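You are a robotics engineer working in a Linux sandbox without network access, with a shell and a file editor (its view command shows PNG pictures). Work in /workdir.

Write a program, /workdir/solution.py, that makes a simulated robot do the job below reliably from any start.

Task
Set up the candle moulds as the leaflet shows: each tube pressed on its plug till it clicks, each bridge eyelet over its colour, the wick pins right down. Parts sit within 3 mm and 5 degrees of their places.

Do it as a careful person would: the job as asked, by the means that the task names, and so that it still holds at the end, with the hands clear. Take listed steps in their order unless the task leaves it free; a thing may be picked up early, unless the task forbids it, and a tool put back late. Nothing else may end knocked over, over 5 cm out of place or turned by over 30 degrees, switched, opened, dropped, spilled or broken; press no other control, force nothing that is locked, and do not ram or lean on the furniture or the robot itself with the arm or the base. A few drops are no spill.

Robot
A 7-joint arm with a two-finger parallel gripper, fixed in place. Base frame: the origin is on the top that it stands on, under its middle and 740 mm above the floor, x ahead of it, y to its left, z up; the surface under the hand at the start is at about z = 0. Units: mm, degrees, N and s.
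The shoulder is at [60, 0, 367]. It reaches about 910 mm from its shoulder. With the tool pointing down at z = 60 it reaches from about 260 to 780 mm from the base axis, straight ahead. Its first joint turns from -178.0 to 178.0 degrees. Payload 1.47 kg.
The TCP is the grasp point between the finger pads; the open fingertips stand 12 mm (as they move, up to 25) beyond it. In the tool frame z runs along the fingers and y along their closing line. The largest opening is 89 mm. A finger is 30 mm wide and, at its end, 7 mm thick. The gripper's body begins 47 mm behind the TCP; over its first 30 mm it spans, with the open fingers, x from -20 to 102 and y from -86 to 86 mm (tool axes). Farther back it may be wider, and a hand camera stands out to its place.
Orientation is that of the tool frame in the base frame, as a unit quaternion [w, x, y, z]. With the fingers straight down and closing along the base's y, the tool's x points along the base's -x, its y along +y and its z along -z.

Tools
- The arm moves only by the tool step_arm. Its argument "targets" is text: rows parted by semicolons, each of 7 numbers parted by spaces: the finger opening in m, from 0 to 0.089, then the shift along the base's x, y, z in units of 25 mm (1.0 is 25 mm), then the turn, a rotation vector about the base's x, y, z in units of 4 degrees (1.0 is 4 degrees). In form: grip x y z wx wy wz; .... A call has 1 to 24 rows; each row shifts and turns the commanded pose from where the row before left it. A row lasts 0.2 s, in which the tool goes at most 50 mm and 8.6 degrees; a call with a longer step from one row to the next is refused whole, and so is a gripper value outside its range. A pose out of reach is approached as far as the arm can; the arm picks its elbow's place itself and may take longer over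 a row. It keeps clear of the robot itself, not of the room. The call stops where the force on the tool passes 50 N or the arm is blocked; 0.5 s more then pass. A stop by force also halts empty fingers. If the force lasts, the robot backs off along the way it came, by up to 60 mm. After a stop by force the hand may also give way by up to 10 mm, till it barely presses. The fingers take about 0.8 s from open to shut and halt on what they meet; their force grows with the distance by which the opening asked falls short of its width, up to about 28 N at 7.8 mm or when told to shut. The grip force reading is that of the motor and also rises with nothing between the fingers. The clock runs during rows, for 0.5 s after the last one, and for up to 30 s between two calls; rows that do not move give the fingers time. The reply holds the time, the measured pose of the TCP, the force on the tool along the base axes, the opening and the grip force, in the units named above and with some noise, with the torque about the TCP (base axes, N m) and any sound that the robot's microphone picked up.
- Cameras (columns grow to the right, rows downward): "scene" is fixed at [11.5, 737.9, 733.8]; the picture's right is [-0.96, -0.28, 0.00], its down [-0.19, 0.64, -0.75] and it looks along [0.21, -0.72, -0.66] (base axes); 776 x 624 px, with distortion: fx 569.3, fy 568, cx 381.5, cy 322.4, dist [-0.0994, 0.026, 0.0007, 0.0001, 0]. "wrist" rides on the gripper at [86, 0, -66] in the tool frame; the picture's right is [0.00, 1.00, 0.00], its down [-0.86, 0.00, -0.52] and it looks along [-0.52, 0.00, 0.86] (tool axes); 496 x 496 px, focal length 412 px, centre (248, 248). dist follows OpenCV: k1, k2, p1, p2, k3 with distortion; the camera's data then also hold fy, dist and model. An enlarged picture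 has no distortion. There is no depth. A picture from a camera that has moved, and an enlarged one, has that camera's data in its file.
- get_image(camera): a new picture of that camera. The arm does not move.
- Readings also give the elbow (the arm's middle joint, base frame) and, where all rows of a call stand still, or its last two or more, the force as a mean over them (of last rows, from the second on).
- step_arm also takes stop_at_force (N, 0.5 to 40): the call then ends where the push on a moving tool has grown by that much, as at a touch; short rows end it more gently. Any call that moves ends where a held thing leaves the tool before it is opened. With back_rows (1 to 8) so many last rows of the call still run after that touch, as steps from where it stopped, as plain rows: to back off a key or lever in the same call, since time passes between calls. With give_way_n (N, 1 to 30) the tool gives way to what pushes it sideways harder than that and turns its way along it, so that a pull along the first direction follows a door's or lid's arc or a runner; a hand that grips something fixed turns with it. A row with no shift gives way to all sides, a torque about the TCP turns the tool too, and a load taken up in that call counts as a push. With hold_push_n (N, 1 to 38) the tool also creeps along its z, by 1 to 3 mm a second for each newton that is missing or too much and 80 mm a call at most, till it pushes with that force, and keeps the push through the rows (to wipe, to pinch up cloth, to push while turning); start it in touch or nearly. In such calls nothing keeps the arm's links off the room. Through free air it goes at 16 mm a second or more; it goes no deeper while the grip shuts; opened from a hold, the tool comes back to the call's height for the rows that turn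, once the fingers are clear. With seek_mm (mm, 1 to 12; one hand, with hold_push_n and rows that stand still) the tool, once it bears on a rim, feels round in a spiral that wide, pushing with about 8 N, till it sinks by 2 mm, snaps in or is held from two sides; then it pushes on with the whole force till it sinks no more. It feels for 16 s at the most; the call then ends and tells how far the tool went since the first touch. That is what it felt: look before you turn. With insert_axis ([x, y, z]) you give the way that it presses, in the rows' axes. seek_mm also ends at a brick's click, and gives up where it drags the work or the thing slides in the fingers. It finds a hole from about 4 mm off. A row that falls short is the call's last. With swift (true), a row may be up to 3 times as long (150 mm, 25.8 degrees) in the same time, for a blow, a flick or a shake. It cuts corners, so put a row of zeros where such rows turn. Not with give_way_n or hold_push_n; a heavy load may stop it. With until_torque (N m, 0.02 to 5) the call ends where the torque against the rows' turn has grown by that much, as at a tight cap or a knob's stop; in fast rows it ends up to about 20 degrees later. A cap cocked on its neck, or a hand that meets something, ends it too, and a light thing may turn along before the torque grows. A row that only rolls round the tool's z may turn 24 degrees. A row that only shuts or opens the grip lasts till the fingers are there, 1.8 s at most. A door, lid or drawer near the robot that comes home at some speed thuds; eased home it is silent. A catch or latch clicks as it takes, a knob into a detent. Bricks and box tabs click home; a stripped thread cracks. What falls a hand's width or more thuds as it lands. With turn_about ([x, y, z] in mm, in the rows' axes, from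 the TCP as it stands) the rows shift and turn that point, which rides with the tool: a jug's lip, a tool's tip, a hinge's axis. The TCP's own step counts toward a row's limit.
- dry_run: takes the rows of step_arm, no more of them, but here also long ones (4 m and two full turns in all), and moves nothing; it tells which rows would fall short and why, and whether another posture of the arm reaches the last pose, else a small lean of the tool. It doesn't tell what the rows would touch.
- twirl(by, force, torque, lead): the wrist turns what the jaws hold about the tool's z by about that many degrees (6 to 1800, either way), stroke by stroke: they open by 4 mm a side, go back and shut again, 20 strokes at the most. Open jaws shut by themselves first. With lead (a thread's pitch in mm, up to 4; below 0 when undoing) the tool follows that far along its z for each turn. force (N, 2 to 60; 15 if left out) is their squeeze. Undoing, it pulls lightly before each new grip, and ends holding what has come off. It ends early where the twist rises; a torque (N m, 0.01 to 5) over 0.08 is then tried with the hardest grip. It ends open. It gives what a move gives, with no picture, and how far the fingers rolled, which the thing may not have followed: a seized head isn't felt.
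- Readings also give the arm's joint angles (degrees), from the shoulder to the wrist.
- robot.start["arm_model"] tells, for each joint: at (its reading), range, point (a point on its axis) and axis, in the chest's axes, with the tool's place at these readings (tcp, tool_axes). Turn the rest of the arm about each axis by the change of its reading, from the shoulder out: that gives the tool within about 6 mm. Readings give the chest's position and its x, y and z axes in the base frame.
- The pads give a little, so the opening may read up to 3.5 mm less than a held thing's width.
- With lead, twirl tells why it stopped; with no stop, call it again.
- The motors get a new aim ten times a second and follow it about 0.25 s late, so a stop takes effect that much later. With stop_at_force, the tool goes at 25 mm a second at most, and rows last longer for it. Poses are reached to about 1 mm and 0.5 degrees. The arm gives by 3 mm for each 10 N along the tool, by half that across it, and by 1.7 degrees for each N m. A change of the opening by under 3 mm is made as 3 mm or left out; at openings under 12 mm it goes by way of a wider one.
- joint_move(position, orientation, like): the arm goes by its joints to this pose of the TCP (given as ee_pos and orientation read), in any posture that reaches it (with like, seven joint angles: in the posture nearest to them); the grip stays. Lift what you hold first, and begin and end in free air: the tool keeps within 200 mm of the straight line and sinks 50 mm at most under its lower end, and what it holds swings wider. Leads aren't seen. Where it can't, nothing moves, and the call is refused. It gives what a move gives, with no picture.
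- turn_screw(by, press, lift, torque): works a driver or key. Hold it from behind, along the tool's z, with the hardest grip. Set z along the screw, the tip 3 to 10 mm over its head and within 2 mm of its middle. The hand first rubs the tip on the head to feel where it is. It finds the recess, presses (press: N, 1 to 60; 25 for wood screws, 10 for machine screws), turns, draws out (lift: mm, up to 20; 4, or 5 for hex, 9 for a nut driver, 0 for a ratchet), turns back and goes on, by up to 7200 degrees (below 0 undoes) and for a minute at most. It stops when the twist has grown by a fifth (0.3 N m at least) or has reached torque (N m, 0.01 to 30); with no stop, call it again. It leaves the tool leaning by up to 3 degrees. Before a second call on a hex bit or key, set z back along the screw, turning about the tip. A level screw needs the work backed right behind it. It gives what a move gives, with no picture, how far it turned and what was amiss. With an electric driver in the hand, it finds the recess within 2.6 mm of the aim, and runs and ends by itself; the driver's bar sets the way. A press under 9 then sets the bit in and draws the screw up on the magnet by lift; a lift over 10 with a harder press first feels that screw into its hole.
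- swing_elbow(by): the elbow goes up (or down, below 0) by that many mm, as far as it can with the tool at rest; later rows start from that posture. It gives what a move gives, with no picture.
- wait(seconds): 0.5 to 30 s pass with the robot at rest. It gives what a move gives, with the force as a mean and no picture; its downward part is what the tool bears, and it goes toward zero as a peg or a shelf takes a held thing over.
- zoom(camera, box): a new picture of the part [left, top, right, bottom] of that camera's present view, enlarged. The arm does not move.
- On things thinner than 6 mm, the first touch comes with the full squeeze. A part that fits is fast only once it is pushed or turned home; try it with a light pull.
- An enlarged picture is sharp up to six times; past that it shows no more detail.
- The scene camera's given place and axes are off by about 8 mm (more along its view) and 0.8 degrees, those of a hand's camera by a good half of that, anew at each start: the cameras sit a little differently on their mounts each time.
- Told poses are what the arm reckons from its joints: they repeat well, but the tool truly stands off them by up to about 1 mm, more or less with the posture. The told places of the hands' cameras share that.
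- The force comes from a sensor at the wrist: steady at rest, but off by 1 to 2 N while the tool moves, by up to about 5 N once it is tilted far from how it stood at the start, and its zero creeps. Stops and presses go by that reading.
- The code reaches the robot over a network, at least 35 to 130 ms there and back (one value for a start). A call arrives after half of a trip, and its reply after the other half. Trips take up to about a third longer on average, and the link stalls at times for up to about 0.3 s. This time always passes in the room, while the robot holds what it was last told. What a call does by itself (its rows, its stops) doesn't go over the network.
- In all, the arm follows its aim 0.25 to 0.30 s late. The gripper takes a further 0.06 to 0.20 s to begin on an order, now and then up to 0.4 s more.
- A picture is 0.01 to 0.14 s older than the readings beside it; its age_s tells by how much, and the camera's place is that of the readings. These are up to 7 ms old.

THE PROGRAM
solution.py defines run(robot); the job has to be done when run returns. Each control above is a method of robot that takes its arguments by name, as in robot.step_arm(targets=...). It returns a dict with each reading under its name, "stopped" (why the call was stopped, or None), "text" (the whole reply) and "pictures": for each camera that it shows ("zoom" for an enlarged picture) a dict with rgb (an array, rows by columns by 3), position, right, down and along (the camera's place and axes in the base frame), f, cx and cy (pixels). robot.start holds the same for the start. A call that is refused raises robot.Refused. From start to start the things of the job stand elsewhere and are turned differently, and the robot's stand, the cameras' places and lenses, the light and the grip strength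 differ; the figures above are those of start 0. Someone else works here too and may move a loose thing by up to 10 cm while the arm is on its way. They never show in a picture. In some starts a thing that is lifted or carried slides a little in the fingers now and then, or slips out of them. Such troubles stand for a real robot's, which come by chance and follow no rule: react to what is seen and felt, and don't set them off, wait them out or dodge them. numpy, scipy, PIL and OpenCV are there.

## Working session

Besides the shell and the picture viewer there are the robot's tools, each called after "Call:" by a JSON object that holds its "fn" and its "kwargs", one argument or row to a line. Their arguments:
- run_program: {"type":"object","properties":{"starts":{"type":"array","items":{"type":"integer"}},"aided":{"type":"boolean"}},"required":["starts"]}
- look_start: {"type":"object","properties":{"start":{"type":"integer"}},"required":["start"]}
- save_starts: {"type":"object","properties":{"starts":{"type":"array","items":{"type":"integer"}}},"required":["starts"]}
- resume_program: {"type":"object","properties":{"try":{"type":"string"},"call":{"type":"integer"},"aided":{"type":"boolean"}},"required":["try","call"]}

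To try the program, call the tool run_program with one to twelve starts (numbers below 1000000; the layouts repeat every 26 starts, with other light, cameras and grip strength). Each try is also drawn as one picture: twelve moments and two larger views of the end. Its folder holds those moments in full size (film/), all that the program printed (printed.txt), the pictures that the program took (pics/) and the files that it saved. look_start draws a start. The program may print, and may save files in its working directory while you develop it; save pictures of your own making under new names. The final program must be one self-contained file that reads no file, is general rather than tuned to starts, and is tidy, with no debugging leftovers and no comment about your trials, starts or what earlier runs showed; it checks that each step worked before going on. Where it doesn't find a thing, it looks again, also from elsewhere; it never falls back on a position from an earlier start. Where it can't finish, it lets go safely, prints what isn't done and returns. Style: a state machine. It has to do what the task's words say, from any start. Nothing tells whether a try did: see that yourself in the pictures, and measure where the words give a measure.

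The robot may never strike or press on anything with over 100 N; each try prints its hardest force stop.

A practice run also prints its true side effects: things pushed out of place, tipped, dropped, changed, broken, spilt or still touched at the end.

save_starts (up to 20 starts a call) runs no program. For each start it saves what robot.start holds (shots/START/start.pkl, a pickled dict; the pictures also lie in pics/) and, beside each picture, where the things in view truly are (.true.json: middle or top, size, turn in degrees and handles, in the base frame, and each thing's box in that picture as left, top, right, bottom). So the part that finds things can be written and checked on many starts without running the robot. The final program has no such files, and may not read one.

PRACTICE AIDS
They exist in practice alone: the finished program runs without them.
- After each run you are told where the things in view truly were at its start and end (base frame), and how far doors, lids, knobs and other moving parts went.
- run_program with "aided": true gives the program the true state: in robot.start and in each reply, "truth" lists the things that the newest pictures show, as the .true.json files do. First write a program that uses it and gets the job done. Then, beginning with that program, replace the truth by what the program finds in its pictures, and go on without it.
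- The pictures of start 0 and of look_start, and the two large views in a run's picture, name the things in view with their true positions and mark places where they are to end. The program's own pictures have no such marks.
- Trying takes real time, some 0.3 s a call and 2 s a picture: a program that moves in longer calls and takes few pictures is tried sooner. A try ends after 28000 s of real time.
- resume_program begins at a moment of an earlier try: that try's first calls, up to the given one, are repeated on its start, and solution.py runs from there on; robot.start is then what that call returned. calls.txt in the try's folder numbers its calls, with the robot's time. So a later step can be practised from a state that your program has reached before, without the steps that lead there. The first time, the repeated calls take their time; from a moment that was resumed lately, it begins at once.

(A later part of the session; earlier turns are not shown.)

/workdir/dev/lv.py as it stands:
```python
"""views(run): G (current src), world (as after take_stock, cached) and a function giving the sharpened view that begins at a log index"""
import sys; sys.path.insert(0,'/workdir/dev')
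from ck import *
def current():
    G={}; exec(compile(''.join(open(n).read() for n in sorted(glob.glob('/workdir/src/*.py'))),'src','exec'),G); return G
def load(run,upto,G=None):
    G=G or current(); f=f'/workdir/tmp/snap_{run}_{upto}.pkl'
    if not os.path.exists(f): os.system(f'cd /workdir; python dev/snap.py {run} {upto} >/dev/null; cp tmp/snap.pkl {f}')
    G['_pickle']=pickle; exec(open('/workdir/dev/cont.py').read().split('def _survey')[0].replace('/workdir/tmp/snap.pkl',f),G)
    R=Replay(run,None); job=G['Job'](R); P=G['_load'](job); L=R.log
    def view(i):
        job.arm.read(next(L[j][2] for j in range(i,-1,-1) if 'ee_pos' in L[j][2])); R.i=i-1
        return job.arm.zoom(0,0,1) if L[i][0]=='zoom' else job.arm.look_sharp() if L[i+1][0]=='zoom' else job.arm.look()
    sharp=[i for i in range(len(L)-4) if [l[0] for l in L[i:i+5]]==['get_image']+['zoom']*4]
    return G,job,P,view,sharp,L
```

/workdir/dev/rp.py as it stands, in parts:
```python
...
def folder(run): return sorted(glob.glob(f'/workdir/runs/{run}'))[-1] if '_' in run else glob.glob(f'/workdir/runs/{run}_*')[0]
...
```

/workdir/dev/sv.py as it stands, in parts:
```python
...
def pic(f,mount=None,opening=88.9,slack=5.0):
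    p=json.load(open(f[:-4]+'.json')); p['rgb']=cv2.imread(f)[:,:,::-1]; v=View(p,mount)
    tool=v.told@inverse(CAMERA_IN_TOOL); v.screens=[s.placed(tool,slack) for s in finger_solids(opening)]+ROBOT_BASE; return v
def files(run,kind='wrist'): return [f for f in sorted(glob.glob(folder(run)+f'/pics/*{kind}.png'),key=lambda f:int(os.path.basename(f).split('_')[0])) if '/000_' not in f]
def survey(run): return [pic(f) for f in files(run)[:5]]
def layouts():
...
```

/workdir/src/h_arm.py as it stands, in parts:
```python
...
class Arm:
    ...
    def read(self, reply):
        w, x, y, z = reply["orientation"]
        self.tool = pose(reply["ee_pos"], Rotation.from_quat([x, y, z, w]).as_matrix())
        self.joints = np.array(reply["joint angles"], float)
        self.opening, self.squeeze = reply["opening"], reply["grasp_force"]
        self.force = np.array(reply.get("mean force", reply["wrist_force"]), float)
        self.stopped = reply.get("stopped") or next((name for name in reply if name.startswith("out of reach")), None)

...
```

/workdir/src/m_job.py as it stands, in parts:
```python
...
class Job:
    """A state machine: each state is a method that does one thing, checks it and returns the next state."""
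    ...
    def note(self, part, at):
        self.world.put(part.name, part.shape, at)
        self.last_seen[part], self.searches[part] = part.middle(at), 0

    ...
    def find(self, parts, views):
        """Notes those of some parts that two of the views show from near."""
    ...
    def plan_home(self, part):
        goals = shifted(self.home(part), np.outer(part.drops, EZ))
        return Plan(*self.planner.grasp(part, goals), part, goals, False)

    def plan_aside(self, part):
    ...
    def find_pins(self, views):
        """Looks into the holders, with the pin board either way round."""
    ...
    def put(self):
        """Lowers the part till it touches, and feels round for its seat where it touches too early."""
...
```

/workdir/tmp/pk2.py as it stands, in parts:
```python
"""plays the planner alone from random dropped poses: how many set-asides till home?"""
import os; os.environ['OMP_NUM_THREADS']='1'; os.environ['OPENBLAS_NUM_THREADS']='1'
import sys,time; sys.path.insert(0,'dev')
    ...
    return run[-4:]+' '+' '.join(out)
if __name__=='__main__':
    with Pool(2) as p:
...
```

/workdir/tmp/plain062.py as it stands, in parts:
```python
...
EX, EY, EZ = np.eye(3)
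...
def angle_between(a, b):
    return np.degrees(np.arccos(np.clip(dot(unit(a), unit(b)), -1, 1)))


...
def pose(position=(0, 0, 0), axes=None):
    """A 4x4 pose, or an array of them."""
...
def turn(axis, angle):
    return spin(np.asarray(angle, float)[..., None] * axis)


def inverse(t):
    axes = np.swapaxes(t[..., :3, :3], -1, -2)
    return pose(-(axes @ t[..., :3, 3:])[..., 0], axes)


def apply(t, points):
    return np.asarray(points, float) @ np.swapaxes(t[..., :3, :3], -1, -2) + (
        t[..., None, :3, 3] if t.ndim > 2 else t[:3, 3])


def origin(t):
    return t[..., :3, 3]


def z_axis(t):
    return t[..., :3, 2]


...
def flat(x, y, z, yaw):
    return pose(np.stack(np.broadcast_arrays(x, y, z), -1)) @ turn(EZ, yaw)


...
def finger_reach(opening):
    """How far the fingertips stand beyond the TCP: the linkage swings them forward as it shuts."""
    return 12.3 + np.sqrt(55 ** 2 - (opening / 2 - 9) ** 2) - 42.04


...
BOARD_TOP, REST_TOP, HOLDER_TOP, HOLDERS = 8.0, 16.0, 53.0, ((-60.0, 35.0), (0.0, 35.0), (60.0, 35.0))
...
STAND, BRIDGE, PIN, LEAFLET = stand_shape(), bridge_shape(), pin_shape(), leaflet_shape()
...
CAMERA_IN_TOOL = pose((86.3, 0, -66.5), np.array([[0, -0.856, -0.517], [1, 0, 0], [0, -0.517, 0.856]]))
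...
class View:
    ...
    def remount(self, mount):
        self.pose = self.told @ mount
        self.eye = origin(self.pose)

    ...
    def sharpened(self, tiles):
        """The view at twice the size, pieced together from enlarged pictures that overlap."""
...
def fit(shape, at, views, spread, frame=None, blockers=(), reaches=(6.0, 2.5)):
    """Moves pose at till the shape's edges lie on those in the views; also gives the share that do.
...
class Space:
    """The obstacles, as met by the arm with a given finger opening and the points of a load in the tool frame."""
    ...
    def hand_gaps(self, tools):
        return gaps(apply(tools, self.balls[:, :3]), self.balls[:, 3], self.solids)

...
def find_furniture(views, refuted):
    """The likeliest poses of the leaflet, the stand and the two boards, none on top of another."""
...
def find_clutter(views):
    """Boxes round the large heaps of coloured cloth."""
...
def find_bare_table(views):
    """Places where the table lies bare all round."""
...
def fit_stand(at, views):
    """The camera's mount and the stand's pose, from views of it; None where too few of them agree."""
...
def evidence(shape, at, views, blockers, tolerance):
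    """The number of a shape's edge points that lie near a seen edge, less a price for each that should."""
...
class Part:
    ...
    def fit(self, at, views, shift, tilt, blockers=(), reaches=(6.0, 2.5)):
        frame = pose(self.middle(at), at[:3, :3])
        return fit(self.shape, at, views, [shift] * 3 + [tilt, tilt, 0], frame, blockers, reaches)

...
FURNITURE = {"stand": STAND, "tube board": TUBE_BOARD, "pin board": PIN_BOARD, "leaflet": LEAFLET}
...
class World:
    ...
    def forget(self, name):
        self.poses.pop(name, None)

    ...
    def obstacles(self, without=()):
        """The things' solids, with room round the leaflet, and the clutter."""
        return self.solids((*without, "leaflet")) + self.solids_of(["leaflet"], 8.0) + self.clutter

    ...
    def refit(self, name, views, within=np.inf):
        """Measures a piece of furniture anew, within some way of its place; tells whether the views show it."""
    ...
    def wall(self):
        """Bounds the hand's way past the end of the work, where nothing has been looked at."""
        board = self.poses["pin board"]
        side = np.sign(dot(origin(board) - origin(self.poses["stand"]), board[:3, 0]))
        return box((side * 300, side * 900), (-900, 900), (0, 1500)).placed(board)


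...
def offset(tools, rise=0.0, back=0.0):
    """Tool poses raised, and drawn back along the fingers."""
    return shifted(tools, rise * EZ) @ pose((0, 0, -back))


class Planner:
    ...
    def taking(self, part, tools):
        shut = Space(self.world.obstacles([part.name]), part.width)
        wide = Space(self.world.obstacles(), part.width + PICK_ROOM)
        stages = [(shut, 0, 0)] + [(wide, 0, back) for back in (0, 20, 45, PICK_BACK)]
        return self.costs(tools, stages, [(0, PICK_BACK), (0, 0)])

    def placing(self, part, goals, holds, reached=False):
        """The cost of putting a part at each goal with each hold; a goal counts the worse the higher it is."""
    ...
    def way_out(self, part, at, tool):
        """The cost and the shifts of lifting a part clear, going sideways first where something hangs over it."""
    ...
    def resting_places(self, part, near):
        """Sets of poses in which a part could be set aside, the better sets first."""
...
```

View /workdir/tmp/m.png

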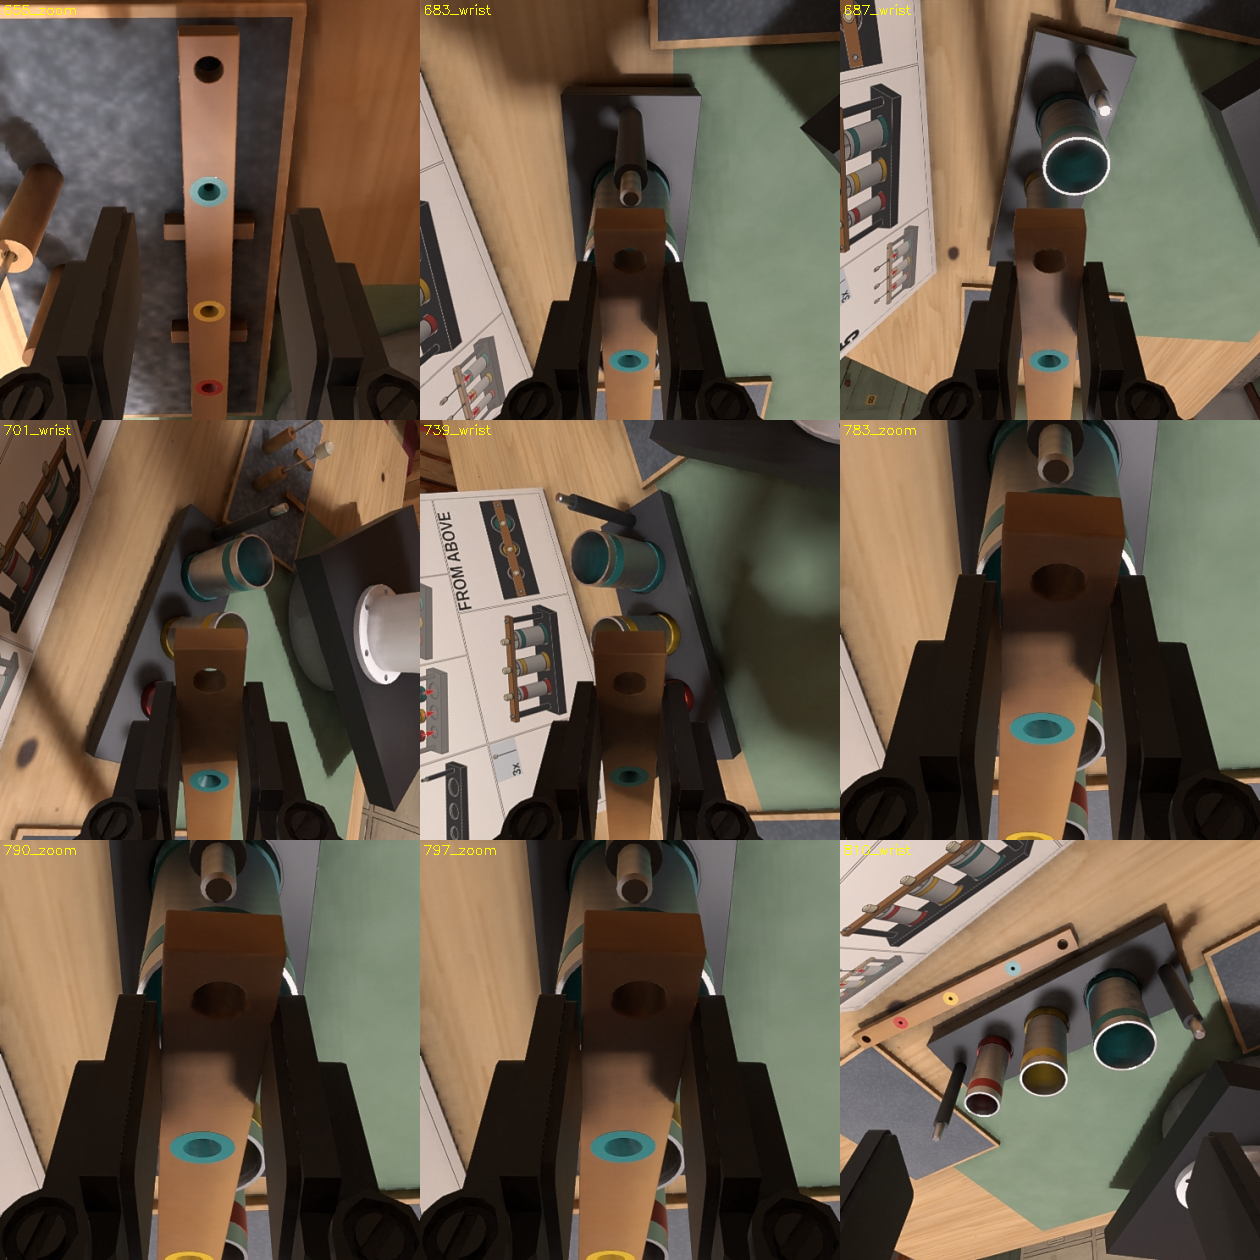

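```bash
cd /workdir && cat src/g_space.py src/k_world.py src/c_body.py src/e_shapes.py | cut -c1-150
```

```text
# ---------------------------------------------------------------- free space

TABLE = box((-1500, 1500), (-1500, 1500), (-100, 0))
ROBOT_BASE = [box((-135, 135), (-130, 215), (68, 100)), cylinder(125, 0, 68), cylinder(35, 100, 1200, -100, 170),
              cylinder(65, 100, 115, SHOULDER[0]), cylinder(52, 100, 430, SHOULDER[0])]
BODY_MARGIN, FAR = 7.0, 60.0


def gaps(points, radii, solids):
    """The least distance of each set of balls from each solid, up to FAR."""
    out = np.full(points.shape[:-2] + (len(solids),), FAR)
    if out.size:
        middle = points.reshape(-1, points.shape[-2], 3).mean(0)
        scatter = norm(points - middle).reshape(-1, len(radii)).max(0) + radii
        for i, solid in enumerate(solids):
            near = solid.distance(middle) < scatter + FAR
            if near.any():
                out[..., i] = np.minimum((solid.distance(points[..., near, :]) - radii[near]).min(-1), FAR)
    return out


def crowding(gap):
    """A cost that grows as things come near, and is infinite where they would touch."""
    return np.where(gap.min(-1) > 0.8, (np.maximum(0, 1 - gap / 12) ** 3).sum(-1) * 20, np.inf)


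def awkwardness(joints):
    """A cost for an elbow swung out, a twisted wrist, a stretched or tightly folded arm and joints near their ends."""
    base, shoulder, roll, elbow, twist, wrist, hand = np.moveaxis(joints, -1, 0)
    swing, margin = np.abs(roll * np.sin(np.radians(shoulder))), joint_margin(joints)
    cost = ((roll / 40) ** 2 + (swing / 12) ** 2 + (twist / 100) ** 2 + (twist / 115) ** 6 + (hand / 170) ** 2
            + 5 * np.maximum(0, 1 - margin / 12) ** 2 + 8 * np.maximum(0, 1 - elbow / 50) ** 2
            + (np.maximum(0, elbow - 160) * roll / 200) ** 2
            + (0.5 + 6 * np.sin(np.radians(twist)) ** 2) * np.maximum(0, 1 - np.abs(wrist) / 20))
    return np.where((margin > 2) & (np.abs(base) < 140) & (swing < 30) & (shoulder > -55), cost, np.inf)


class Space:
    """The obstacles, as met by the arm with a given finger opening and the points of a load in the tool frame."""

    def __init__(self, solids, opening, load=()):
        self.solids = [TABLE] + [solid.placed(np.eye(4), BODY_MARGIN) for solid in ROBOT_BASE] + list(solids)
        self.balls = np.vstack([hand_balls(opening)] + [np.append(point, 1.0) for point in load])

    def hand_gaps(self, tools):
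        return gaps(apply(tools, self.balls[:, :3]), self.balls[:, 3], self.solids)

    def arm_gaps(self, joints):
        """The arm's gaps; the one to the table also stands for that between the shoulder and the arm or hand."""
        links = link_poses(joints)
        middles, shoulder = arm_balls(links), links[0][..., None, :3, :] @ np.append(SHOULDER + SHOULDER_BALL[:3], 1)
        found = gaps(middles, ARM_BALLS[:, 4] + 2, self.solids)
        middles = np.concatenate([middles, apply(links[6] @ TOOL_AT_ZERO, self.balls[:, :3])], -2)
        radii = np.append(ARM_BALLS[:, 4], self.balls[:, 3]) + SHOULDER_BALL[3] + BODY_MARGIN + 2
        found[..., 0] = np.minimum(found[..., 0], (norm(middles - shoulder) - radii).min(-1))
        return found

    def gaps(self, joints):
        return np.minimum(self.hand_gaps(tool_pose(joints)), self.arm_gaps(joints))

    def rate(self, *stops):
        """Postures from which the tool can go through rows of poses, and a cost for awkward and crowded ones."""
        options = np.stack([postures(tools[:, None], np.arange(-160, 161, 8.0)) for tools in stops])
        costs = awkwardness(options).mean(0) + np.nan_to_num(np.abs(options - options[0]).max((0, -1)) / 30) ** 2
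        rows, rated = np.arange(len(costs)), np.zeros(costs.shape, bool)
        for breadth in (0, 1, 3, 8):
            fresh = ~rated & np.isfinite(costs) & (costs <= costs.min(1, keepdims=True) + breadth)
            fresh &= ~rated[rows, costs.argmin(1), None]
            costs[fresh] += crowding(self.arm_gaps(options[:, fresh])).max(0)
            rated |= fresh
        costs[~rated] = np.inf
        return options[0, rows, costs.argmin(1)], costs.min(1)

    def is_free(self, start, goal):
        """Whether a move by the joints keeps its distance from things, the more so the farther from its ends."""
        shares = np.linspace(0, 1, int(np.abs(goal - start).max() / 2) + 3)[:, None]
        found, slack = self.gaps(start + shares * (goal - start)), 0.4 * norm(goal - start)
        needed = np.minimum(found[0] + slack * shares, found[-1] + slack * (1 - shares)) - 1.5
        return (found >= needed.clip(None, 15)).all()

    def is_straight(self, start, goal):
        """Whether the hand can go straight between two poses without coming much nearer to things."""
        found = self.hand_gaps(blend(start, goal, np.linspace(0, 1, int(norm(origin(goal) - origin(start)) / 8) + 5)))
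        ends = found[[0, -1]].min(0)
        return found[-1].min() > min(found[0].min(), 1) - 0.3 and (found >= ends - 0.3 * np.abs(ends) - 0.3).all(
            where=found < 10)

    def ways_out(self, joints):
        """Postures to which the tool can go straight, up and toward where the arm has room, with their costs."""
        tool, ways = tool_pose(joints), [(0, joints)]
        outward = (origin(tool) - SHOULDER) * [1, 1, 0]
        for rise, pull in itertools.product((30, 60, 100, 150, 220, 320), (0, 0.35, 0.8)):
            shift = rise * EZ + pull * (380 * unit(outward) - outward)
            if self.is_straight(tool, shifted(tool, shift)):
                way = follow(joints, shifted(tool, shift))
                if joint_margin(way) > 2 and self.arm_gaps(np.array([way, (way + joints) / 2])).min() > 0:
                    ways.append((0.5 * norm(shift) + rise, way))
        return ways

    def route(self, start, goal):
        """The postures to pass by the joints, having gone straight to the first; as low as may be."""
        if self.is_free(start, goal):
            return [start, goal]
        pairs = sorted(itertools.product(self.ways_out(start), self.ways_out(goal)), key=lambda p: p[0][0] + p[1][0])
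        for (_, a), (_, b) in pairs:
            if self.is_free(a, b):
                return [a, b]
        random = np.random.default_rng(0)
        for scatter in np.linspace(0.3, 2, 600):
            (_, a), (_, b) = pairs[random.integers(len(pairs))]
            between = (a + b) / 2 + scatter * random.normal(size=7) * [20, 20, 20, 25, 35, 35, 35]
            if (np.isfinite(awkwardness(between)) and self.gaps(between[None]).min() > 20
                    and self.is_free(a, between) and self.is_free(between, b)):
                return [a, between, b]
        raise Trouble("there is no free way for the arm")


# ---------------------------------------------------------------- what is known of the table

FURNITURE = {"stand": STAND, "tube board": TUBE_BOARD, "pin board": PIN_BOARD, "leaflet": LEAFLET}
UNSEEN_PARTS = box((-1500, 1500), (-1500, 1500), (0, 125))


class World:
    """Where the things are, by name, as last seen."""

    def __init__(self):
        self.shapes, self.poses = {}, {}
        self.clutter = [box((-1500, 1500), (-1500, 1500), (0, 300))]
        self.bare_spots = np.zeros((0, 3))

    def put(self, name, shape, at):
        """Notes a thing's pose; None stands for unknown."""
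        self.shapes[name], self.poses[name] = shape, at
        if at is None:
            self.forget(name)

    def forget(self, name):
        self.poses.pop(name, None)

    def solids_of(self, names, grow=0.0):
        return [solid.placed(at, grow) for name, at in self.poses.items() if name in names
                for solid in self.shapes[name].solids]

    def solids(self, without=()):
        return self.solids_of(set(self.poses) - set(without))

    def obstacles(self, without=()):
        """The things' solids, with room round the leaflet, and the clutter."""
        return self.solids((*without, "leaflet")) + self.solids_of(["leaflet"], 8.0) + self.clutter

    def coloured(self, colour, without):
        """The solids of the known things that may show a colour."""
        likely = {name for name in self.poses if name.split()[0] in (colour, "leaflet", "bridge")}
        return self.solids_of(likely - {without}, 2.0)

    def floors(self, view, pixel):
        """The heights of the level faces on which a thing seen at a pixel may rest."""
        slabs = [self.shapes[name].solids[0].placed(self.poses[name]) for name in ("stand", "tube board", "pin board")]
        tops = [(slab, slab.frame[2, 3] + slab.half[2]) for slab in slabs + ROBOT_BASE[:1]]
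        tops.append((slabs[0], SEAT_FLOOR + FLANGE_TOP))
        return [0.0] + [z for slab, z in tops if slab.distance(view.at_height(pixel, z + 25)) < 55]

    def refit(self, name, views, within=np.inf):
        """Measures a piece of furniture anew, within some way of its place; tells whether the views show it."""
        shape, before, blockers = self.shapes[name], self.poses[name], self.solids([name])

        def fit_near(guess):
            guess = min(guess @ turn(EZ, [0, 180]), key=lambda way: norm(rotation_between(way, before)))
            return fit(shape, guess, views, (6, 6, 0, 0, 0, 2), blockers=blockers, reaches=(14, 6, 2.5))

        fits = [fit_near(before)]
        if fits[0][1] < 0.72:
            fits += [fit_near(guess) for guess, _ in search_level(LAYERS[shape], views, 2)
                     if norm(origin(guess) - origin(before)) < within]
        good = [at for at, agreement in fits if agreement >= max(0.48, fits[0][1])]
        if good:
            self.poses[name] = max(good, key=lambda at: evidence(shape, at, views, blockers, 0.5))
        return bool(good)

    def wall(self):
        """Bounds the hand's way past the end of the work, where nothing has been looked at."""
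        board = self.poses["pin board"]
        side = np.sign(dot(origin(board) - origin(self.poses["stand"]), board[:3, 0]))
        return box((side * 300, side * 900), (-900, 900), (0, 1500)).placed(board)


def camera_poses(eyes, target, rolls):
    """Tool poses that point the camera from each eye at the target, rolled about its line of sight."""
    ahead = unit(target - eyes)
    right = unit(np.cross(ahead, EX))
    cameras = pose(eyes, np.stack([right, np.cross(ahead, right), ahead], -1))
    return (cameras[:, None] @ turn(EZ, rolls) @ inverse(CAMERA_IN_TOOL)).reshape(-1, 4, 4)


def viewpoints(space, joints_now, eyes, points, blockers, eye_costs=0.0, earlier=()):
    """A few postures that show most of the points from one of the eyes, unlike the earlier camera poses."""
    rolls, target = np.arange(0, 360, 20.0), points.mean(0)
    tools = camera_poses(eyes, target, rolls)
    cameras = tools @ CAMERA_IN_TOOL
    unseen = hidden(ROBOT_BASE + blockers, eyes[:, None], points)
    local = apply(inverse(cameras), points)
    slopes = local[..., :2] / local[..., 2:]
    unseen = (np.repeat(unseen, len(rolls), 0) | (np.abs(slopes).max(-1) > 0.57)
              | ((slopes[..., 1] > 0.18) & (np.abs(slopes[..., 0]) > 0.3)))
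    joints, costs = space.rate(tools)
    costs += 25 * unseen.mean(1) + np.repeat(eye_costs + np.zeros(len(eyes)), len(rolls))
    costs += crowding(space.hand_gaps(tools) / 3) + np.nan_to_num(norm(joints - joints_now)) / 150
    for camera in earlier:
        costs += np.maximum(0, 50 - angle_between(z_axis(cameras), z_axis(camera))) / 4
        costs += np.maximum(0, 45 - angle_between(cameras[:, 2, :3], camera[2, :3])) / 8
    return spread_out(joints[[i for i in np.argsort(costs)[:60] if np.isfinite(costs[i])]], 35)[:3]


def well_shown(point, views, blockers=()):
    return sum(view.shows(point[None], blockers, 60)[0] and norm(point - view.eye) < 620 for view in views) > 1


def patch(at, half_x, half_y, z):
    """Points spread over a level rectangle."""
    x, y = grid(np.linspace(-half_x, half_x, 5), np.linspace(-half_y, half_y, 5))
    return apply(at, np.column_stack([x, y, np.full(len(x), z)]))

# ---------------------------------------------------------------- the robot's shape, as balls

# Link number, middle (from the shoulder, in the zero posture) and radius.
ARM_BALLS = np.array([
    [3, 30, 0, 250, 50], [3, 52, -10, 293, 52], [4, 52, -75, 293, 52], [4, 15, -65, 345, 48],
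    [4, -25, -45, 400, 48], [4, -25, -10, 445, 48], [5, -25, -10, 490, 44], [5, -25, -40, 535, 48],
    [5, -25, -58, 585, 32], [5, -25, -58, 635, 40], [6, -25, -5, 635, 48], [6, -30, 25, 640, 53],
    [6, -63, 0, 645, 50], [6, -101, 0, 625, 44], [6, -101, 0, 660, 44], [6, -101, 0, 700, 43]], float)
SHOULDER_BALL = np.array([0, 92, 11, 50.0])


def finger_reach(opening):
    """How far the fingertips stand beyond the TCP: the linkage swings them forward as it shuts."""
    return 12.3 + np.sqrt(55 ** 2 - (opening / 2 - 9) ** 2) - 42.04


def finger_balls(opening):
    face, tip = opening / 2, finger_reach(opening)
    swing = np.array([face - 9, tip + 29.74]) / 55
    elbow = np.array([35, -90.7]) + 45 * swing + 22 * np.array([swing[1], -swing[0]])
    balls = [(x, face + 3.5, tip - back, 3.5) for x in (-12.5, -6, 0, 6, 12.5) for back in (3.2, 9)]
    balls += [(x, face + 6, tip - back, 6) for x in (-10.5, 0, 10.5) for back in (16, 25, 34)]
    balls += [(x, face + 12, tip - 45, 9) for x in (-9, 9)]
    balls += [(0, face + 20, tip - 52, 12), (0, face + 26, tip - 62, 12), (0, *elbow, 12)]
    balls = np.array(balls)
    return np.vstack([balls, balls * [1, -1, 1, 1]])


HOUSING_BALLS = np.array(
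    [(x, y, -58, 12) for x in (-9, 9) for y in (-38, -19, 0, 19, 38)]
    + [(0, y, z, r) for y in (-26, 0, 26) for z, r in ((-80, 27), (-105, 31))]
    + [(0, y, -132, 38) for y in (-12, 12)] + [(0, 0, -160, 40), (0, 48, -163, 14), (0, -48, -163, 14)]
    + [(-42, y, z, 15) for y in (-9, 9) for z in (-90, -115)]
    + [(92, 0, -78, 26), (68, 0, -100, 13), (48, 0, -114, 13)], float)


def hand_balls(opening):
    return np.vstack([finger_balls(opening), HOUSING_BALLS])


def arm_balls(links):
    """The middles of the arm's balls, from the elbow to the flange."""
    return np.stack([links[int(b[0]) - 1][..., :3, :] @ np.append(SHOULDER + b[1:4], 1) for b in ARM_BALLS], -2)

COLOURS = ("red", "yellow", "teal")
TUBE_RADIUS = dict(zip(COLOURS, (16.0, 20.0, 24.0)))
SEAT_X = dict(zip(COLOURS, (-70.0, -6.0, 66.0)))
STAND_TOP, SEAT_FLOOR, POST_X, POST_SHOULDER, POST_TOP = 25.0, 20.0, 118.0, 108.0, 124.0
FLANGE_TOP, PLUG_HEIGHT, TUBE_LENGTH, BAND = 14.0, 22.0, 70.0, (52.0, 62.0)
BRIDGE_THICKNESS, PIN_NECK, PIN_HEAD, PIN_LENGTH, HEAD_RADIUS = 10.0, 92.0, 101.0, 110.0, 7.5
BOARD_TOP, REST_TOP, HOLDER_TOP, HOLDERS = 8.0, 16.0, 53.0, ((-60.0, 35.0), (0.0, 35.0), (60.0, 35.0))


def plug_shape(radius):
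    flange, spigot = radius + 1.5, radius - 2.7
    return Shape([cylinder(flange, 0, FLANGE_TOP), cylinder(spigot, FLANGE_TOP, 20), cylinder(spigot - 1.3, 20, 22)],
                 rings=[(0, 0, flange), (0, FLANGE_TOP, flange), (0, FLANGE_TOP, spigot), (0, 20, spigot),
                        (0, PLUG_HEIGHT, spigot - 1.3)],
                 barrels=[(0, flange, 0, FLANGE_TOP), (0, spigot, FLANGE_TOP, 20)], spacing=2.0)


def tube_shape(radius):
    return Pipe(radius, radius - 1.6, TUBE_LENGTH, [(0, z, radius + 0.3) for z in BAND])


def stand_shape():
    base = box((-132, 132), (-42, 42), (0, STAND_TOP))
    posts = [(x, r, low, high) for x in (-POST_X, POST_X)
             for r, low, high in ((7.0, STAND_TOP, POST_SHOULDER), (4.0, POST_SHOULDER, POST_TOP - 1))]
    rings = [(SEAT_X[c], STAND_TOP, TUBE_RADIUS[c] + 3.3) for c in COLOURS]
    rings += [(x, z, r) for x in (-POST_X, POST_X) for z, r in ((POST_SHOULDER, 7.0), (POST_TOP, 3.0))]
    return Shape([base] + [cylinder(r, low, high, x) for x, r, low, high in posts], rings, posts,
                 [edge for edge in box_edges(base) if edge[:, 2].min() > 0])


def bridge_shape():
    bar = box((-130, 130), (-10, 10), (0, BRIDGE_THICKNESS))
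    rings = [(SEAT_X[c], BRIDGE_THICKNESS, r) for c in COLOURS for r in (7.5, 4.3)]
    rings += [(x, z, 4.7) for x in (-POST_X, POST_X) for z in (0, BRIDGE_THICKNESS)]
    return Shape([bar], rings, lines=box_edges(bar))


def pin_shape():
    return Shape([cylinder(1.5, 0, PIN_NECK), cylinder(HEAD_RADIUS, 94.5, 107.5), cylinder(5, 107.5, PIN_LENGTH)],
                 rings=[(0, 94.5, HEAD_RADIUS), (0, 107.5, HEAD_RADIUS), (0, PIN_LENGTH, 5)],
                 barrels=[(0, 1.5, 2, PIN_NECK), (0, HEAD_RADIUS, 94.5, 107.5)], spacing=1.5)


def board_shape(length, width, holders=(), rests=()):
    """A felt board with a wooden rim."""
    slab = box((-length / 2, length / 2), (-width / 2, width / 2), (0, BOARD_TOP))
    felt = Solid(slab.frame, slab.half - [5, 5, 0], False)
    return Shape([slab] + [cylinder(8, 0, HOLDER_TOP, x, y) for x, y in holders] + list(rests),
                 lines=[edge for edge in box_edges(felt) if edge[:, 2].min() > 0], spacing=4)


def leaflet_shape():
    """A card that leans back (toward +y) from its lower edge on the x axis, on two props and a flat foot."""
    lean = turn(EX, 60)
    card = box((-210, 210), (0, 303), (-3, 0))
    return Shape([card.placed(lean), box((-210, 210), (10, 193), (0, 2)), box((-175, 175), (70, 175), (0, 110))],
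                 lines=[apply(lean, edge) for edge in box_edges(card) if edge[:, 2].min() > -1], spacing=6)


PLUG = {c: plug_shape(TUBE_RADIUS[c]) for c in COLOURS}
TUBE = {c: tube_shape(TUBE_RADIUS[c]) for c in COLOURS}
STAND, BRIDGE, PIN, LEAFLET = stand_shape(), bridge_shape(), pin_shape(), leaflet_shape()
TUBE_BOARD = board_shape(180, 230)
PIN_BOARD = board_shape(270, 140, HOLDERS, [box((x - 7, x + 7), (-55, -15), (0, REST_TOP)) for x in (-38, 38)])
```

```bash
cd /workdir && cat > tmp/b49.py <<'E'
import sys,time; sys.path.insert(0,'dev')
from sv import *
RUN='062_start1049'; D=folder(RUN)+'/pics/'
allf=sorted([f for f in glob.glob(D+'*.png') if '/000' not in f],key=lambda f:int(os.path.basename(f).split('_')[0]))
def idx(n): return next(i for i,f in enumerate(allf) if int(os.path.basename(f).split('_')[0])==n)
def sharp(n,mount=None,opening=88.9):
    i=idx(n); v=[pic(f,mount,opening,0.0) for f in allf[i:i+5]]; return v[0].sharpened(v[1:])
def one(n,mount=None,opening=88.9): return pic(allf[idx(n)],mount,opening,0.0)
class R: start=dict(orientation=[0,0,1,0],ee_pos=[300,0,300],opening=89,grasp_force=0,wrist_force=[0,0,0],**{'joint angles':[0]*7})
views=survey(RUN); f=find_furniture(views,[]); job=Job(R); W=job.world
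for n,s in FURNITURE.items(): W.put(n,s,f[s])
W.clutter=find_clutter(views)+[W.wall()]; W.bare_spots=find_bare_table(views)
ws=[int(os.path.basename(f).split('_')[0]) for f in files(RUN)]
mount,W.poses['stand']=fit_stand(W.poses['stand'],[sharp(n) for n in ws[5:9]])
for v in views: v.remount(mount)
W.refit('leaflet',views,within=40)
W.poses['tube board']=flat(460,116,0,-134); 
for p in itertools.chain(*job.steps[:2]): job.note(p,W.poses['stand']@p.home); job.done.add(p)
pv=[sharp(n,mount) for n in ws[9:11]]; W.refit('pin board',pv); job.find_pins(pv); job.find([job.bridge],pv)
B=job.bridge; at0=W.poses['bridge']
def tool_of(v): return v.told@inverse(CAMERA_IN_TOOL)
def show(n,T): print(n,origin(T),Rotation.from_matrix(T[:3,:3]).as_euler('ZYX',degrees=True))
if __name__=='__main__':
    show('leaflet',W.poses['leaflet']); show('bridge',at0)
    g=inverse(at0)@offset(tool_of(one(655,mount)),back=-70); show('grasp',g)
    for n in (683,783): show(f'expected {n}',inverse(W.poses['stand'])@tool_of(one(n,mount))@inverse(g))
    for n in (683,687,783,797):
        v=one(n,mount,20); T=tool_of(v); pads=T@pose((finger_reach(20)-8)*EZ); res=[]
        for sw in range(-60,61,15):
            for sl in range(-90,91,15):
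                a=pads@turn(EY,sw)@inverse(pads)@T@inverse(g)@pose(sl*EX)
                s,ag=fit(BRIDGE,a,[v],(6,1,6,2,14,2),pads,(),(18,8,2.5)); res.append((evidence(BRIDGE,s,[v],[],0.5),ag,sw,sl,s))
        for r in sorted(res,key=lambda r:-r[0])[:2]: show(f'{n} {r[0]:.0f} {r[1]:.2f} {r[2:4]} grasp',inverse(r[4])@T)
    W.forget('bridge'); job.find([B],[sharp(n,mount) for n in (838,846,855)]); at=W.poses['bridge']; show('dropped',at)
    holds,c=B.grasps; t=job.planner.taking(B,at@holds); print('takeable',np.isfinite(t).sum(),t.min())
    print('home',job.plan_home(B).cost,'aside',job.plan_aside(B).cost,[len(p) for p in job.planner.resting_places(B,origin(at))])
E
timeout 550 python tmp/b49.py 2>&1 | tail -30 | cut -c1-200
```

```text
leaflet [ 345.53 -220.66    0.  ] [-133.3    0.     0. ]
bridge [  -4.05 -222.37   14.71] [-135.09    0.2    -1.22]
grasp [96.49 -0.25 26.91] [  0.04   0.5  179.98]
expected 683 [ -0.4    0.27 147.22] [ 0.18 -0.23  0.06]
expected 783 [  0.46   0.71 147.77] [ 0.14 -0.43 -0.21]
683 54 0.90 (-15, 0) grasp [99.    0.19 28.41] [  0.2    4.23 179.85]
683 53 0.88 (0, 0) grasp [98.94  0.21 28.33] [  0.21   4.29 179.81]
687 55 0.91 (15, 0) grasp [99.09  0.15 28.54] [  0.11   4.15 179.96]
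687 55 0.91 (0, 0) grasp [99.13  0.14 28.59] [  0.11   4.11 180.  ]
783 68 0.94 (15, 0) grasp [101.91   0.26  29.18] [   3.74    9.48 -179.74]
783 68 0.94 (0, 0) grasp [101.93   0.22  29.19] [   3.76    9.46 -179.63]
797 67 0.89 (15, 15) grasp [101.06   0.86  28.99] [  3.34   9.82 178.45]
797 67 0.92 (15, -15) grasp [101.53   0.9   29.4 ] [  3.44   9.63 178.64]
dropped [ 389.73 -111.27    2.53] [-141.84    1.86    1.11]
takeable 0 inf
home inf aside inf [32]
```

```bash
cd /workdir && cat > tmp/b50.py <<'E'
import sys; sys.path.insert(0,'tmp')
from b49 import *
holds,c=B.grasps; P=job.planner
def table(at):
    W.poses['bridge']=at
    t=P.taking(B,at@holds); p=P.placing(B,(W.poses['stand']@B.home)[None],holds[None])[0,0]; tot=c+t+p
    x=np.round(apply(holds,(finger_reach(20)-5)*EZ)[...,0].ravel()/12)*12
    for X in np.unique(x):
        i=np.where(x==X)[0]; j=i[np.argmin(np.where(np.isfinite(tot[i]),tot[i],1e6+t[i].clip(0,1e3)))]
        print(f'x {X:4.0f} own {c[j]:5.1f} take {t[j]:5.1f} place {p[j]:5.1f} tilt {angle_between(z_axis(holds[j]),-EZ):3.0f} cam {np.sign(holds[j][0,0])} | least take {t[i].min():5.1f} place {p[i].min():5.1f}')
table(at0)
W.forget('bridge'); job.find([B],[sharp(n,mount) for n in (838,846,855)]); at=W.poses['bridge']
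names=['table']+['base']*5+[n for n in W.poses if n!='leaflet' for _ in W.shapes[n].solids]+['leaflet']*3+['clutter']*len(W.clutter)
wide=Space(W.obstacles(),36)
for h in holds:
    if angle_between(z_axis(h),-EZ)<1 and h[2,3]>25 and h[0,3]<-40:
        g=wide.hand_gaps((at@h)[None])[0]; print(origin(h),np.sign(h[0,0]),[(names[i],round(g[i],1)) for i in np.argsort(g)[:3]])
for s in W.clutter: print(origin(s.frame),s.half)
E
timeout 550 python tmp/b50.py 2>&1 | tail -50 | cut -c1-200; grep -n -A32 "^def find_clutter" src/i_find.py | cut -c1-150
```

```text
Traceback (most recent call last):
  File "/workdir/tmp/b50.py", line 11, in <module>
    table(at0)
    ~~~~~^^^^^
  File "/workdir/tmp/b50.py", line 9, in table
    i=np.where(x==X)[0]; j=i[np.argmin(np.where(np.isfinite(tot[i]),tot[i],1e6+t[i].clip(0,1e3)))]
                                                            ~~~^^^
IndexError: index 612 is out of bounds for axis 0 with size 476
109:def find_clutter(views):
110-    """Boxes round the large heaps of coloured cloth."""
111-    def vivid(tones):
112-        return ((tones[..., 2] > 0.22) | (tones[..., 1] < -0.35)).astype(float)
113-
114-    mask = ndimage.binary_opening(ndimage.binary_closing(level_map(views, 45, vivid) > 0.5, iterations=3), iterations=4)
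115-    labels, count = ndimage.label(mask)
116-    heaps = []
117-    for label in range(1, count + 1):
118-        points = np.argwhere(labels == label) * CELL + MAP_CORNER
119-        if len(points) * CELL ** 2 > 5000:
120-            (x, y), (length, width), yaw = cv2.minAreaRect(points.astype(np.float32))
121-            heaps.append(Solid(flat(x, y, 38, yaw), (length / 2 + 18, width / 2 + 18, 38), False))
122-    return heaps
123-
124-
125-def find_bare_table(views):
126-    """Places where the table lies bare all round."""
127-    def wood_or_mat(tones):
128-        return ((tones[..., 2] < -0.12) & (tones[..., 2] > -0.6)).astype(float)
129-
130-    clear = ndimage.distance_transform_edt(level_map(views, 0, wood_or_mat) > 0.5) * CELL
131-    cells = np.argwhere(clear[::10, ::10] > 55) * 10
132-    return np.column_stack([cells * CELL + MAP_CORNER, np.zeros(len(cells))])
133-
134-
135-def fit_stand(at, views):
136-    """The camera's mount and the stand's pose, from views of it; None where too few of them agree."""
137-    def fit_all(guess):
138-        return [fit_uncalibrated(STAND, guess, view) for view in views]
139-
140-    ways = [(guess, fit_all(guess)) for guess in (at, at @ turn(EZ, 180))]
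141-    at, fits = max(ways, key=lambda way: max(agreement for _, agreement in way[1]))
```

```bash
cd /workdir && sed -i 's|x=np.round(apply(holds,(finger_reach(20)-5)\*EZ)\[...,0\].ravel()/12)\*12|x=np.round(origin(holds@pose((finger_reach(20)-5)*EZ))[:,0]/12)*12|' tmp/b50.py && timeout 550 python tmp/b50.py 2>&1 | tail -50 | cut -c1-200
```

```text
x  -96 own  16.3 take   inf place   7.0 tilt  45 cam -1.0 | least take   inf place   4.8
x  -84 own  14.9 take   inf place   8.0 tilt  45 cam -1.0 | least take   inf place   3.9
x  -72 own  13.5 take   inf place   inf tilt  45 cam -1.0 | least take   inf place   3.9
x  -60 own  12.1 take   inf place   inf tilt  45 cam -1.0 | least take   inf place   3.9
x  -48 own  10.7 take   inf place   inf tilt  45 cam -1.0 | least take   inf place   3.5
x  -36 own   9.2 take   inf place   4.5 tilt  45 cam -1.0 | least take   inf place   2.3
x  -24 own   7.8 take   inf place   9.1 tilt  45 cam -1.0 | least take   inf place   4.0
x  -12 own   5.4 take  30.3 place  11.3 tilt  15 cam 1.0 | least take  30.3 place   4.1
x   -0 own   3.5 take  13.8 place  12.7 tilt  15 cam 1.0 | least take  13.8 place   4.4
x   12 own   5.4 take  11.5 place   6.3 tilt  15 cam 1.0 | least take  11.5 place   4.5
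x   24 own   7.8 take   inf place   inf tilt  45 cam -1.0 | least take   inf place   4.6
x   36 own   9.2 take   inf place   inf tilt  45 cam -1.0 | least take   inf place   2.0
x   48 own  10.7 take   inf place   inf tilt  45 cam -1.0 | least take   inf place   5.1
x   60 own  13.2 take  20.6 place  14.2 tilt  15 cam 1.0 | least take  18.0 place   5.1
x   72 own  15.1 take   6.2 place  13.5 tilt  15 cam 1.0 | least take   6.2 place   5.5
x   84 own  17.0 take   6.2 place   7.1 tilt  15 cam 1.0 | least take   6.2 place   6.3
x   96 own  18.0 take   2.2 place   9.4 tilt   0 cam 1.0 | least take   2.2 place   5.3
[-96.     0.    26.75] -1.0 [('leaflet', np.float64(-6.7)), ('leaflet', np.float64(4.4)), ('table', np.float64(6.8))]
[-84.     0.    26.75] -1.0 [('leaflet', np.float64(-5.4)), ('leaflet', np.float64(6.0)), ('table', np.float64(6.4))]
[-72.     0.    26.75] -1.0 [('leaflet', np.float64(-4.0)), ('stand', np.float64(2.8)), ('table', np.float64(6.0))]
[-60.     0.    26.75] -1.0 [('leaflet', np.float64(-2.7)), ('stand', np.float64(-0.4)), ('stand', np.float64(1.5))]
[-48.     0.    26.75] -1.0 [('stand', np.float64(-9.8)), ('leaflet', np.float64(-1.3)), ('stand', np.float64(0.7))]
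[-48.     0.    26.75] 1.0 [('stand', np.float64(-9.8)), ('leaflet', np.float64(-1.3)), ('stand', np.float64(0.7))]
[-60.     0.    26.75] 1.0 [('leaflet', np.float64(-2.7)), ('stand', np.float64(-0.4)), ('stand', np.float64(1.5))]
[-72.     0.    26.75] 1.0 [('leaflet', np.float64(-4.0)), ('stand', np.float64(2.8)), ('table', np.float64(6.0))]
[-84.     0.    26.75] 1.0 [('leaflet', np.float64(-5.4)), ('leaflet', np.float64(6.0)), ('table', np.float64(6.4))]
[-96.     0.    26.75] 1.0 [('leaflet', np.float64(-6.7)), ('leaflet', np.float64(4.4)), ('table', np.float64(6.8))]
[  33.97 -522.88   38.  ] [109.68 106.4   38.  ]
[627.75 324.75  38.  ] [ 76.34 109.22  38.  ]
[-400.26 -673.26  750.  ] [300. 900. 750.]
```

```bash
cd /workdir && cat > tmp/b51.py <<'E'
import os; os.environ['OMP_NUM_THREADS']='1'; os.environ['OPENBLAS_NUM_THREADS']='1'
import sys,time; sys.path.insert(0,'dev')
from sv import *
from multiprocessing import Pool
class R: start=dict(orientation=[0,0,1,0],ee_pos=[300,0,300],opening=89,grasp_force=0,wrist_force=[0,0,0],**{'joint angles':[0]*7})
L=layouts()
def one(k):
    d=L[k]
    if len(d)<4: return f'{k} incomplete {list(d)}'
    job=Job(R); W=job.world; B=job.bridge; P=job.planner
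    for n,s in FURNITURE.items(): W.put(n,s,d[n])
    W.clutter=[W.wall()]
    for p in itertools.chain(*job.steps[:2]): job.note(p,W.poses['stand']@p.home); job.done.add(p)
    for p,(x,y) in zip(job.pins.values(),HOLDERS): job.note(p,d['pin board']@pose((x,y,BOARD_TOP)))
    at=d['pin board']@pose((0,-35,REST_TOP)); job.note(B,at); out=f'{k:2d}'
    holds,c=B.grasps; x=origin(holds@pose((finger_reach(20)-5)*EZ))[:,0]
    for extra in (0,1):
        B.grasps=holds,c+extra*(x/40)**4
        pl=job.plan_home(B); g=pl.grasp
        if g is None: out+=' none'; continue
        w=P.way_out(B,at,at@g)
        out+=f' | x {origin(g@pose((finger_reach(20)-5)*EZ))[0]:4.0f} tilt {angle_between(z_axis(g),-EZ):2.0f} cost {pl.cost:5.1f} take {P.taking(B,(at@g)[None])[0]:4.1f} out {w[0]:4.1f}({len(w[1])})'
    return out
if __name__=='__main__':
    with Pool(2) as p:
        for s in p.imap(one,sorted(L)): print(s,flush=True)
E
timeout 550 python tmp/b51.py 2>&1 | tail -30 | cut -c1-200
```

```text
 0 | x   96 tilt  0 cost  26.3 take  1.7 out  0.6(3) | x   24 tilt  0 cost  30.9 take 16.1 out  3.5(3)
 1 | x   12 tilt 15 cost  18.6 take  9.6 out  0.0(1) | x   12 tilt 15 cost  18.6 take  9.6 out  0.0(1)
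 2 | x   96 tilt  0 cost  38.2 take  1.7 out  0.6(3) | x    0 tilt 15 cost  44.9 take 15.5 out  4.5(3)
 3 | x  -85 tilt 30 cost  41.8 take 12.0 out  9.0(3) | x  -72 tilt 15 cost  58.1 take 11.5 out 11.2(3)
 4 | x  -85 tilt 30 cost  34.9 take 10.8 out  1.0(3) | x  -85 tilt 30 cost  55.1 take 10.8 out  1.0(3)
 5 | x   12 tilt 15 cost  19.2 take  9.6 out  0.0(1) | x   12 tilt 15 cost  19.2 take  9.6 out  0.0(1)
 6 | x   84 tilt 15 cost  28.3 take  2.9 out  1.7(3) | x   12 tilt 15 cost  29.7 take  9.8 out  4.3(3)
 7 | x   12 tilt 15 cost  26.8 take 11.6 out  2.1(1) | x   12 tilt 15 cost  26.8 take 11.6 out  2.1(1)
 8 | x   12 tilt 15 cost  19.4 take  9.8 out  0.1(1) | x   12 tilt 15 cost  19.4 take  9.8 out  0.1(1)
 9 | x   96 tilt 15 cost  28.3 take  3.0 out  1.1(3) | x    0 tilt 15 cost  35.7 take 14.3 out  5.2(3)
10 | x   12 tilt 15 cost  24.3 take 11.8 out  2.6(1) | x   12 tilt 15 cost  24.3 take 11.8 out  2.6(1)
11 | x   96 tilt  0 cost  29.0 take  1.7 out  2.9(3) | x   84 tilt  0 cost  55.8 take  6.2 out  3.9(3)
12 | x   84 tilt  0 cost  30.7 take  5.4 out  3.3(3) | x   84 tilt  0 cost  50.2 take  5.4 out  3.3(3)
13 | x  -84 tilt 15 cost  24.4 take  3.1 out  0.1(1) | x  -24 tilt  0 cost  26.9 take 15.1 out  1.7(1)
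14 | x   12 tilt 15 cost  20.2 take  9.6 out  0.0(1) | x   12 tilt 15 cost  20.2 take  9.6 out  0.0(1)
15 | x   96 tilt  0 cost  29.5 take  1.7 out  2.9(3) | x   84 tilt  0 cost  49.3 take  5.4 out  3.3(3)
16 | x   24 tilt  0 cost  38.4 take 16.3 out  9.8(3) | x   24 tilt  0 cost  38.5 take 16.3 out  9.8(3)
17 | x   96 tilt 15 cost  30.1 take  3.7 out  0.8(1) | x   72 tilt 15 cost  46.3 take  5.1 out  0.6(1)
18 | x   84 tilt 15 cost  30.0 take  3.0 out  0.5(3) | x   24 tilt  0 cost  32.2 take 16.1 out  3.5(3)
19 | x   96 tilt  0 cost  29.0 take  1.7 out  2.9(3) | x   84 tilt  0 cost  49.0 take  5.4 out  3.3(3)
20 | x   84 tilt  0 cost  32.1 take  5.4 out  3.3(3) | x   84 tilt  0 cost  51.5 take  5.4 out  3.3(3)
21 | x  -84 tilt 15 cost  39.1 take 12.1 out  4.4(3) | x  -84 tilt 15 cost  58.9 take 12.1 out  4.4(3)
22 | x   12 tilt 15 cost  19.0 take  9.6 out  0.0(1) | x   12 tilt 15 cost  19.0 take  9.6 out  0.0(1)
23 | x   12 tilt 15 cost  18.9 take  9.6 out  0.0(1) | x   12 tilt 15 cost  18.9 take  9.6 out  0.0(1)
24 | x   84 tilt 15 cost  26.5 take  2.8 out  0.0(1) | x   12 tilt 15 cost  30.2 take 11.5 out  0.6(1)
25 | x   84 tilt 15 cost  27.4 take  3.9 out  0.9(1) | x   72 tilt 15 cost  44.3 take  5.5 out  0.9(1)
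```

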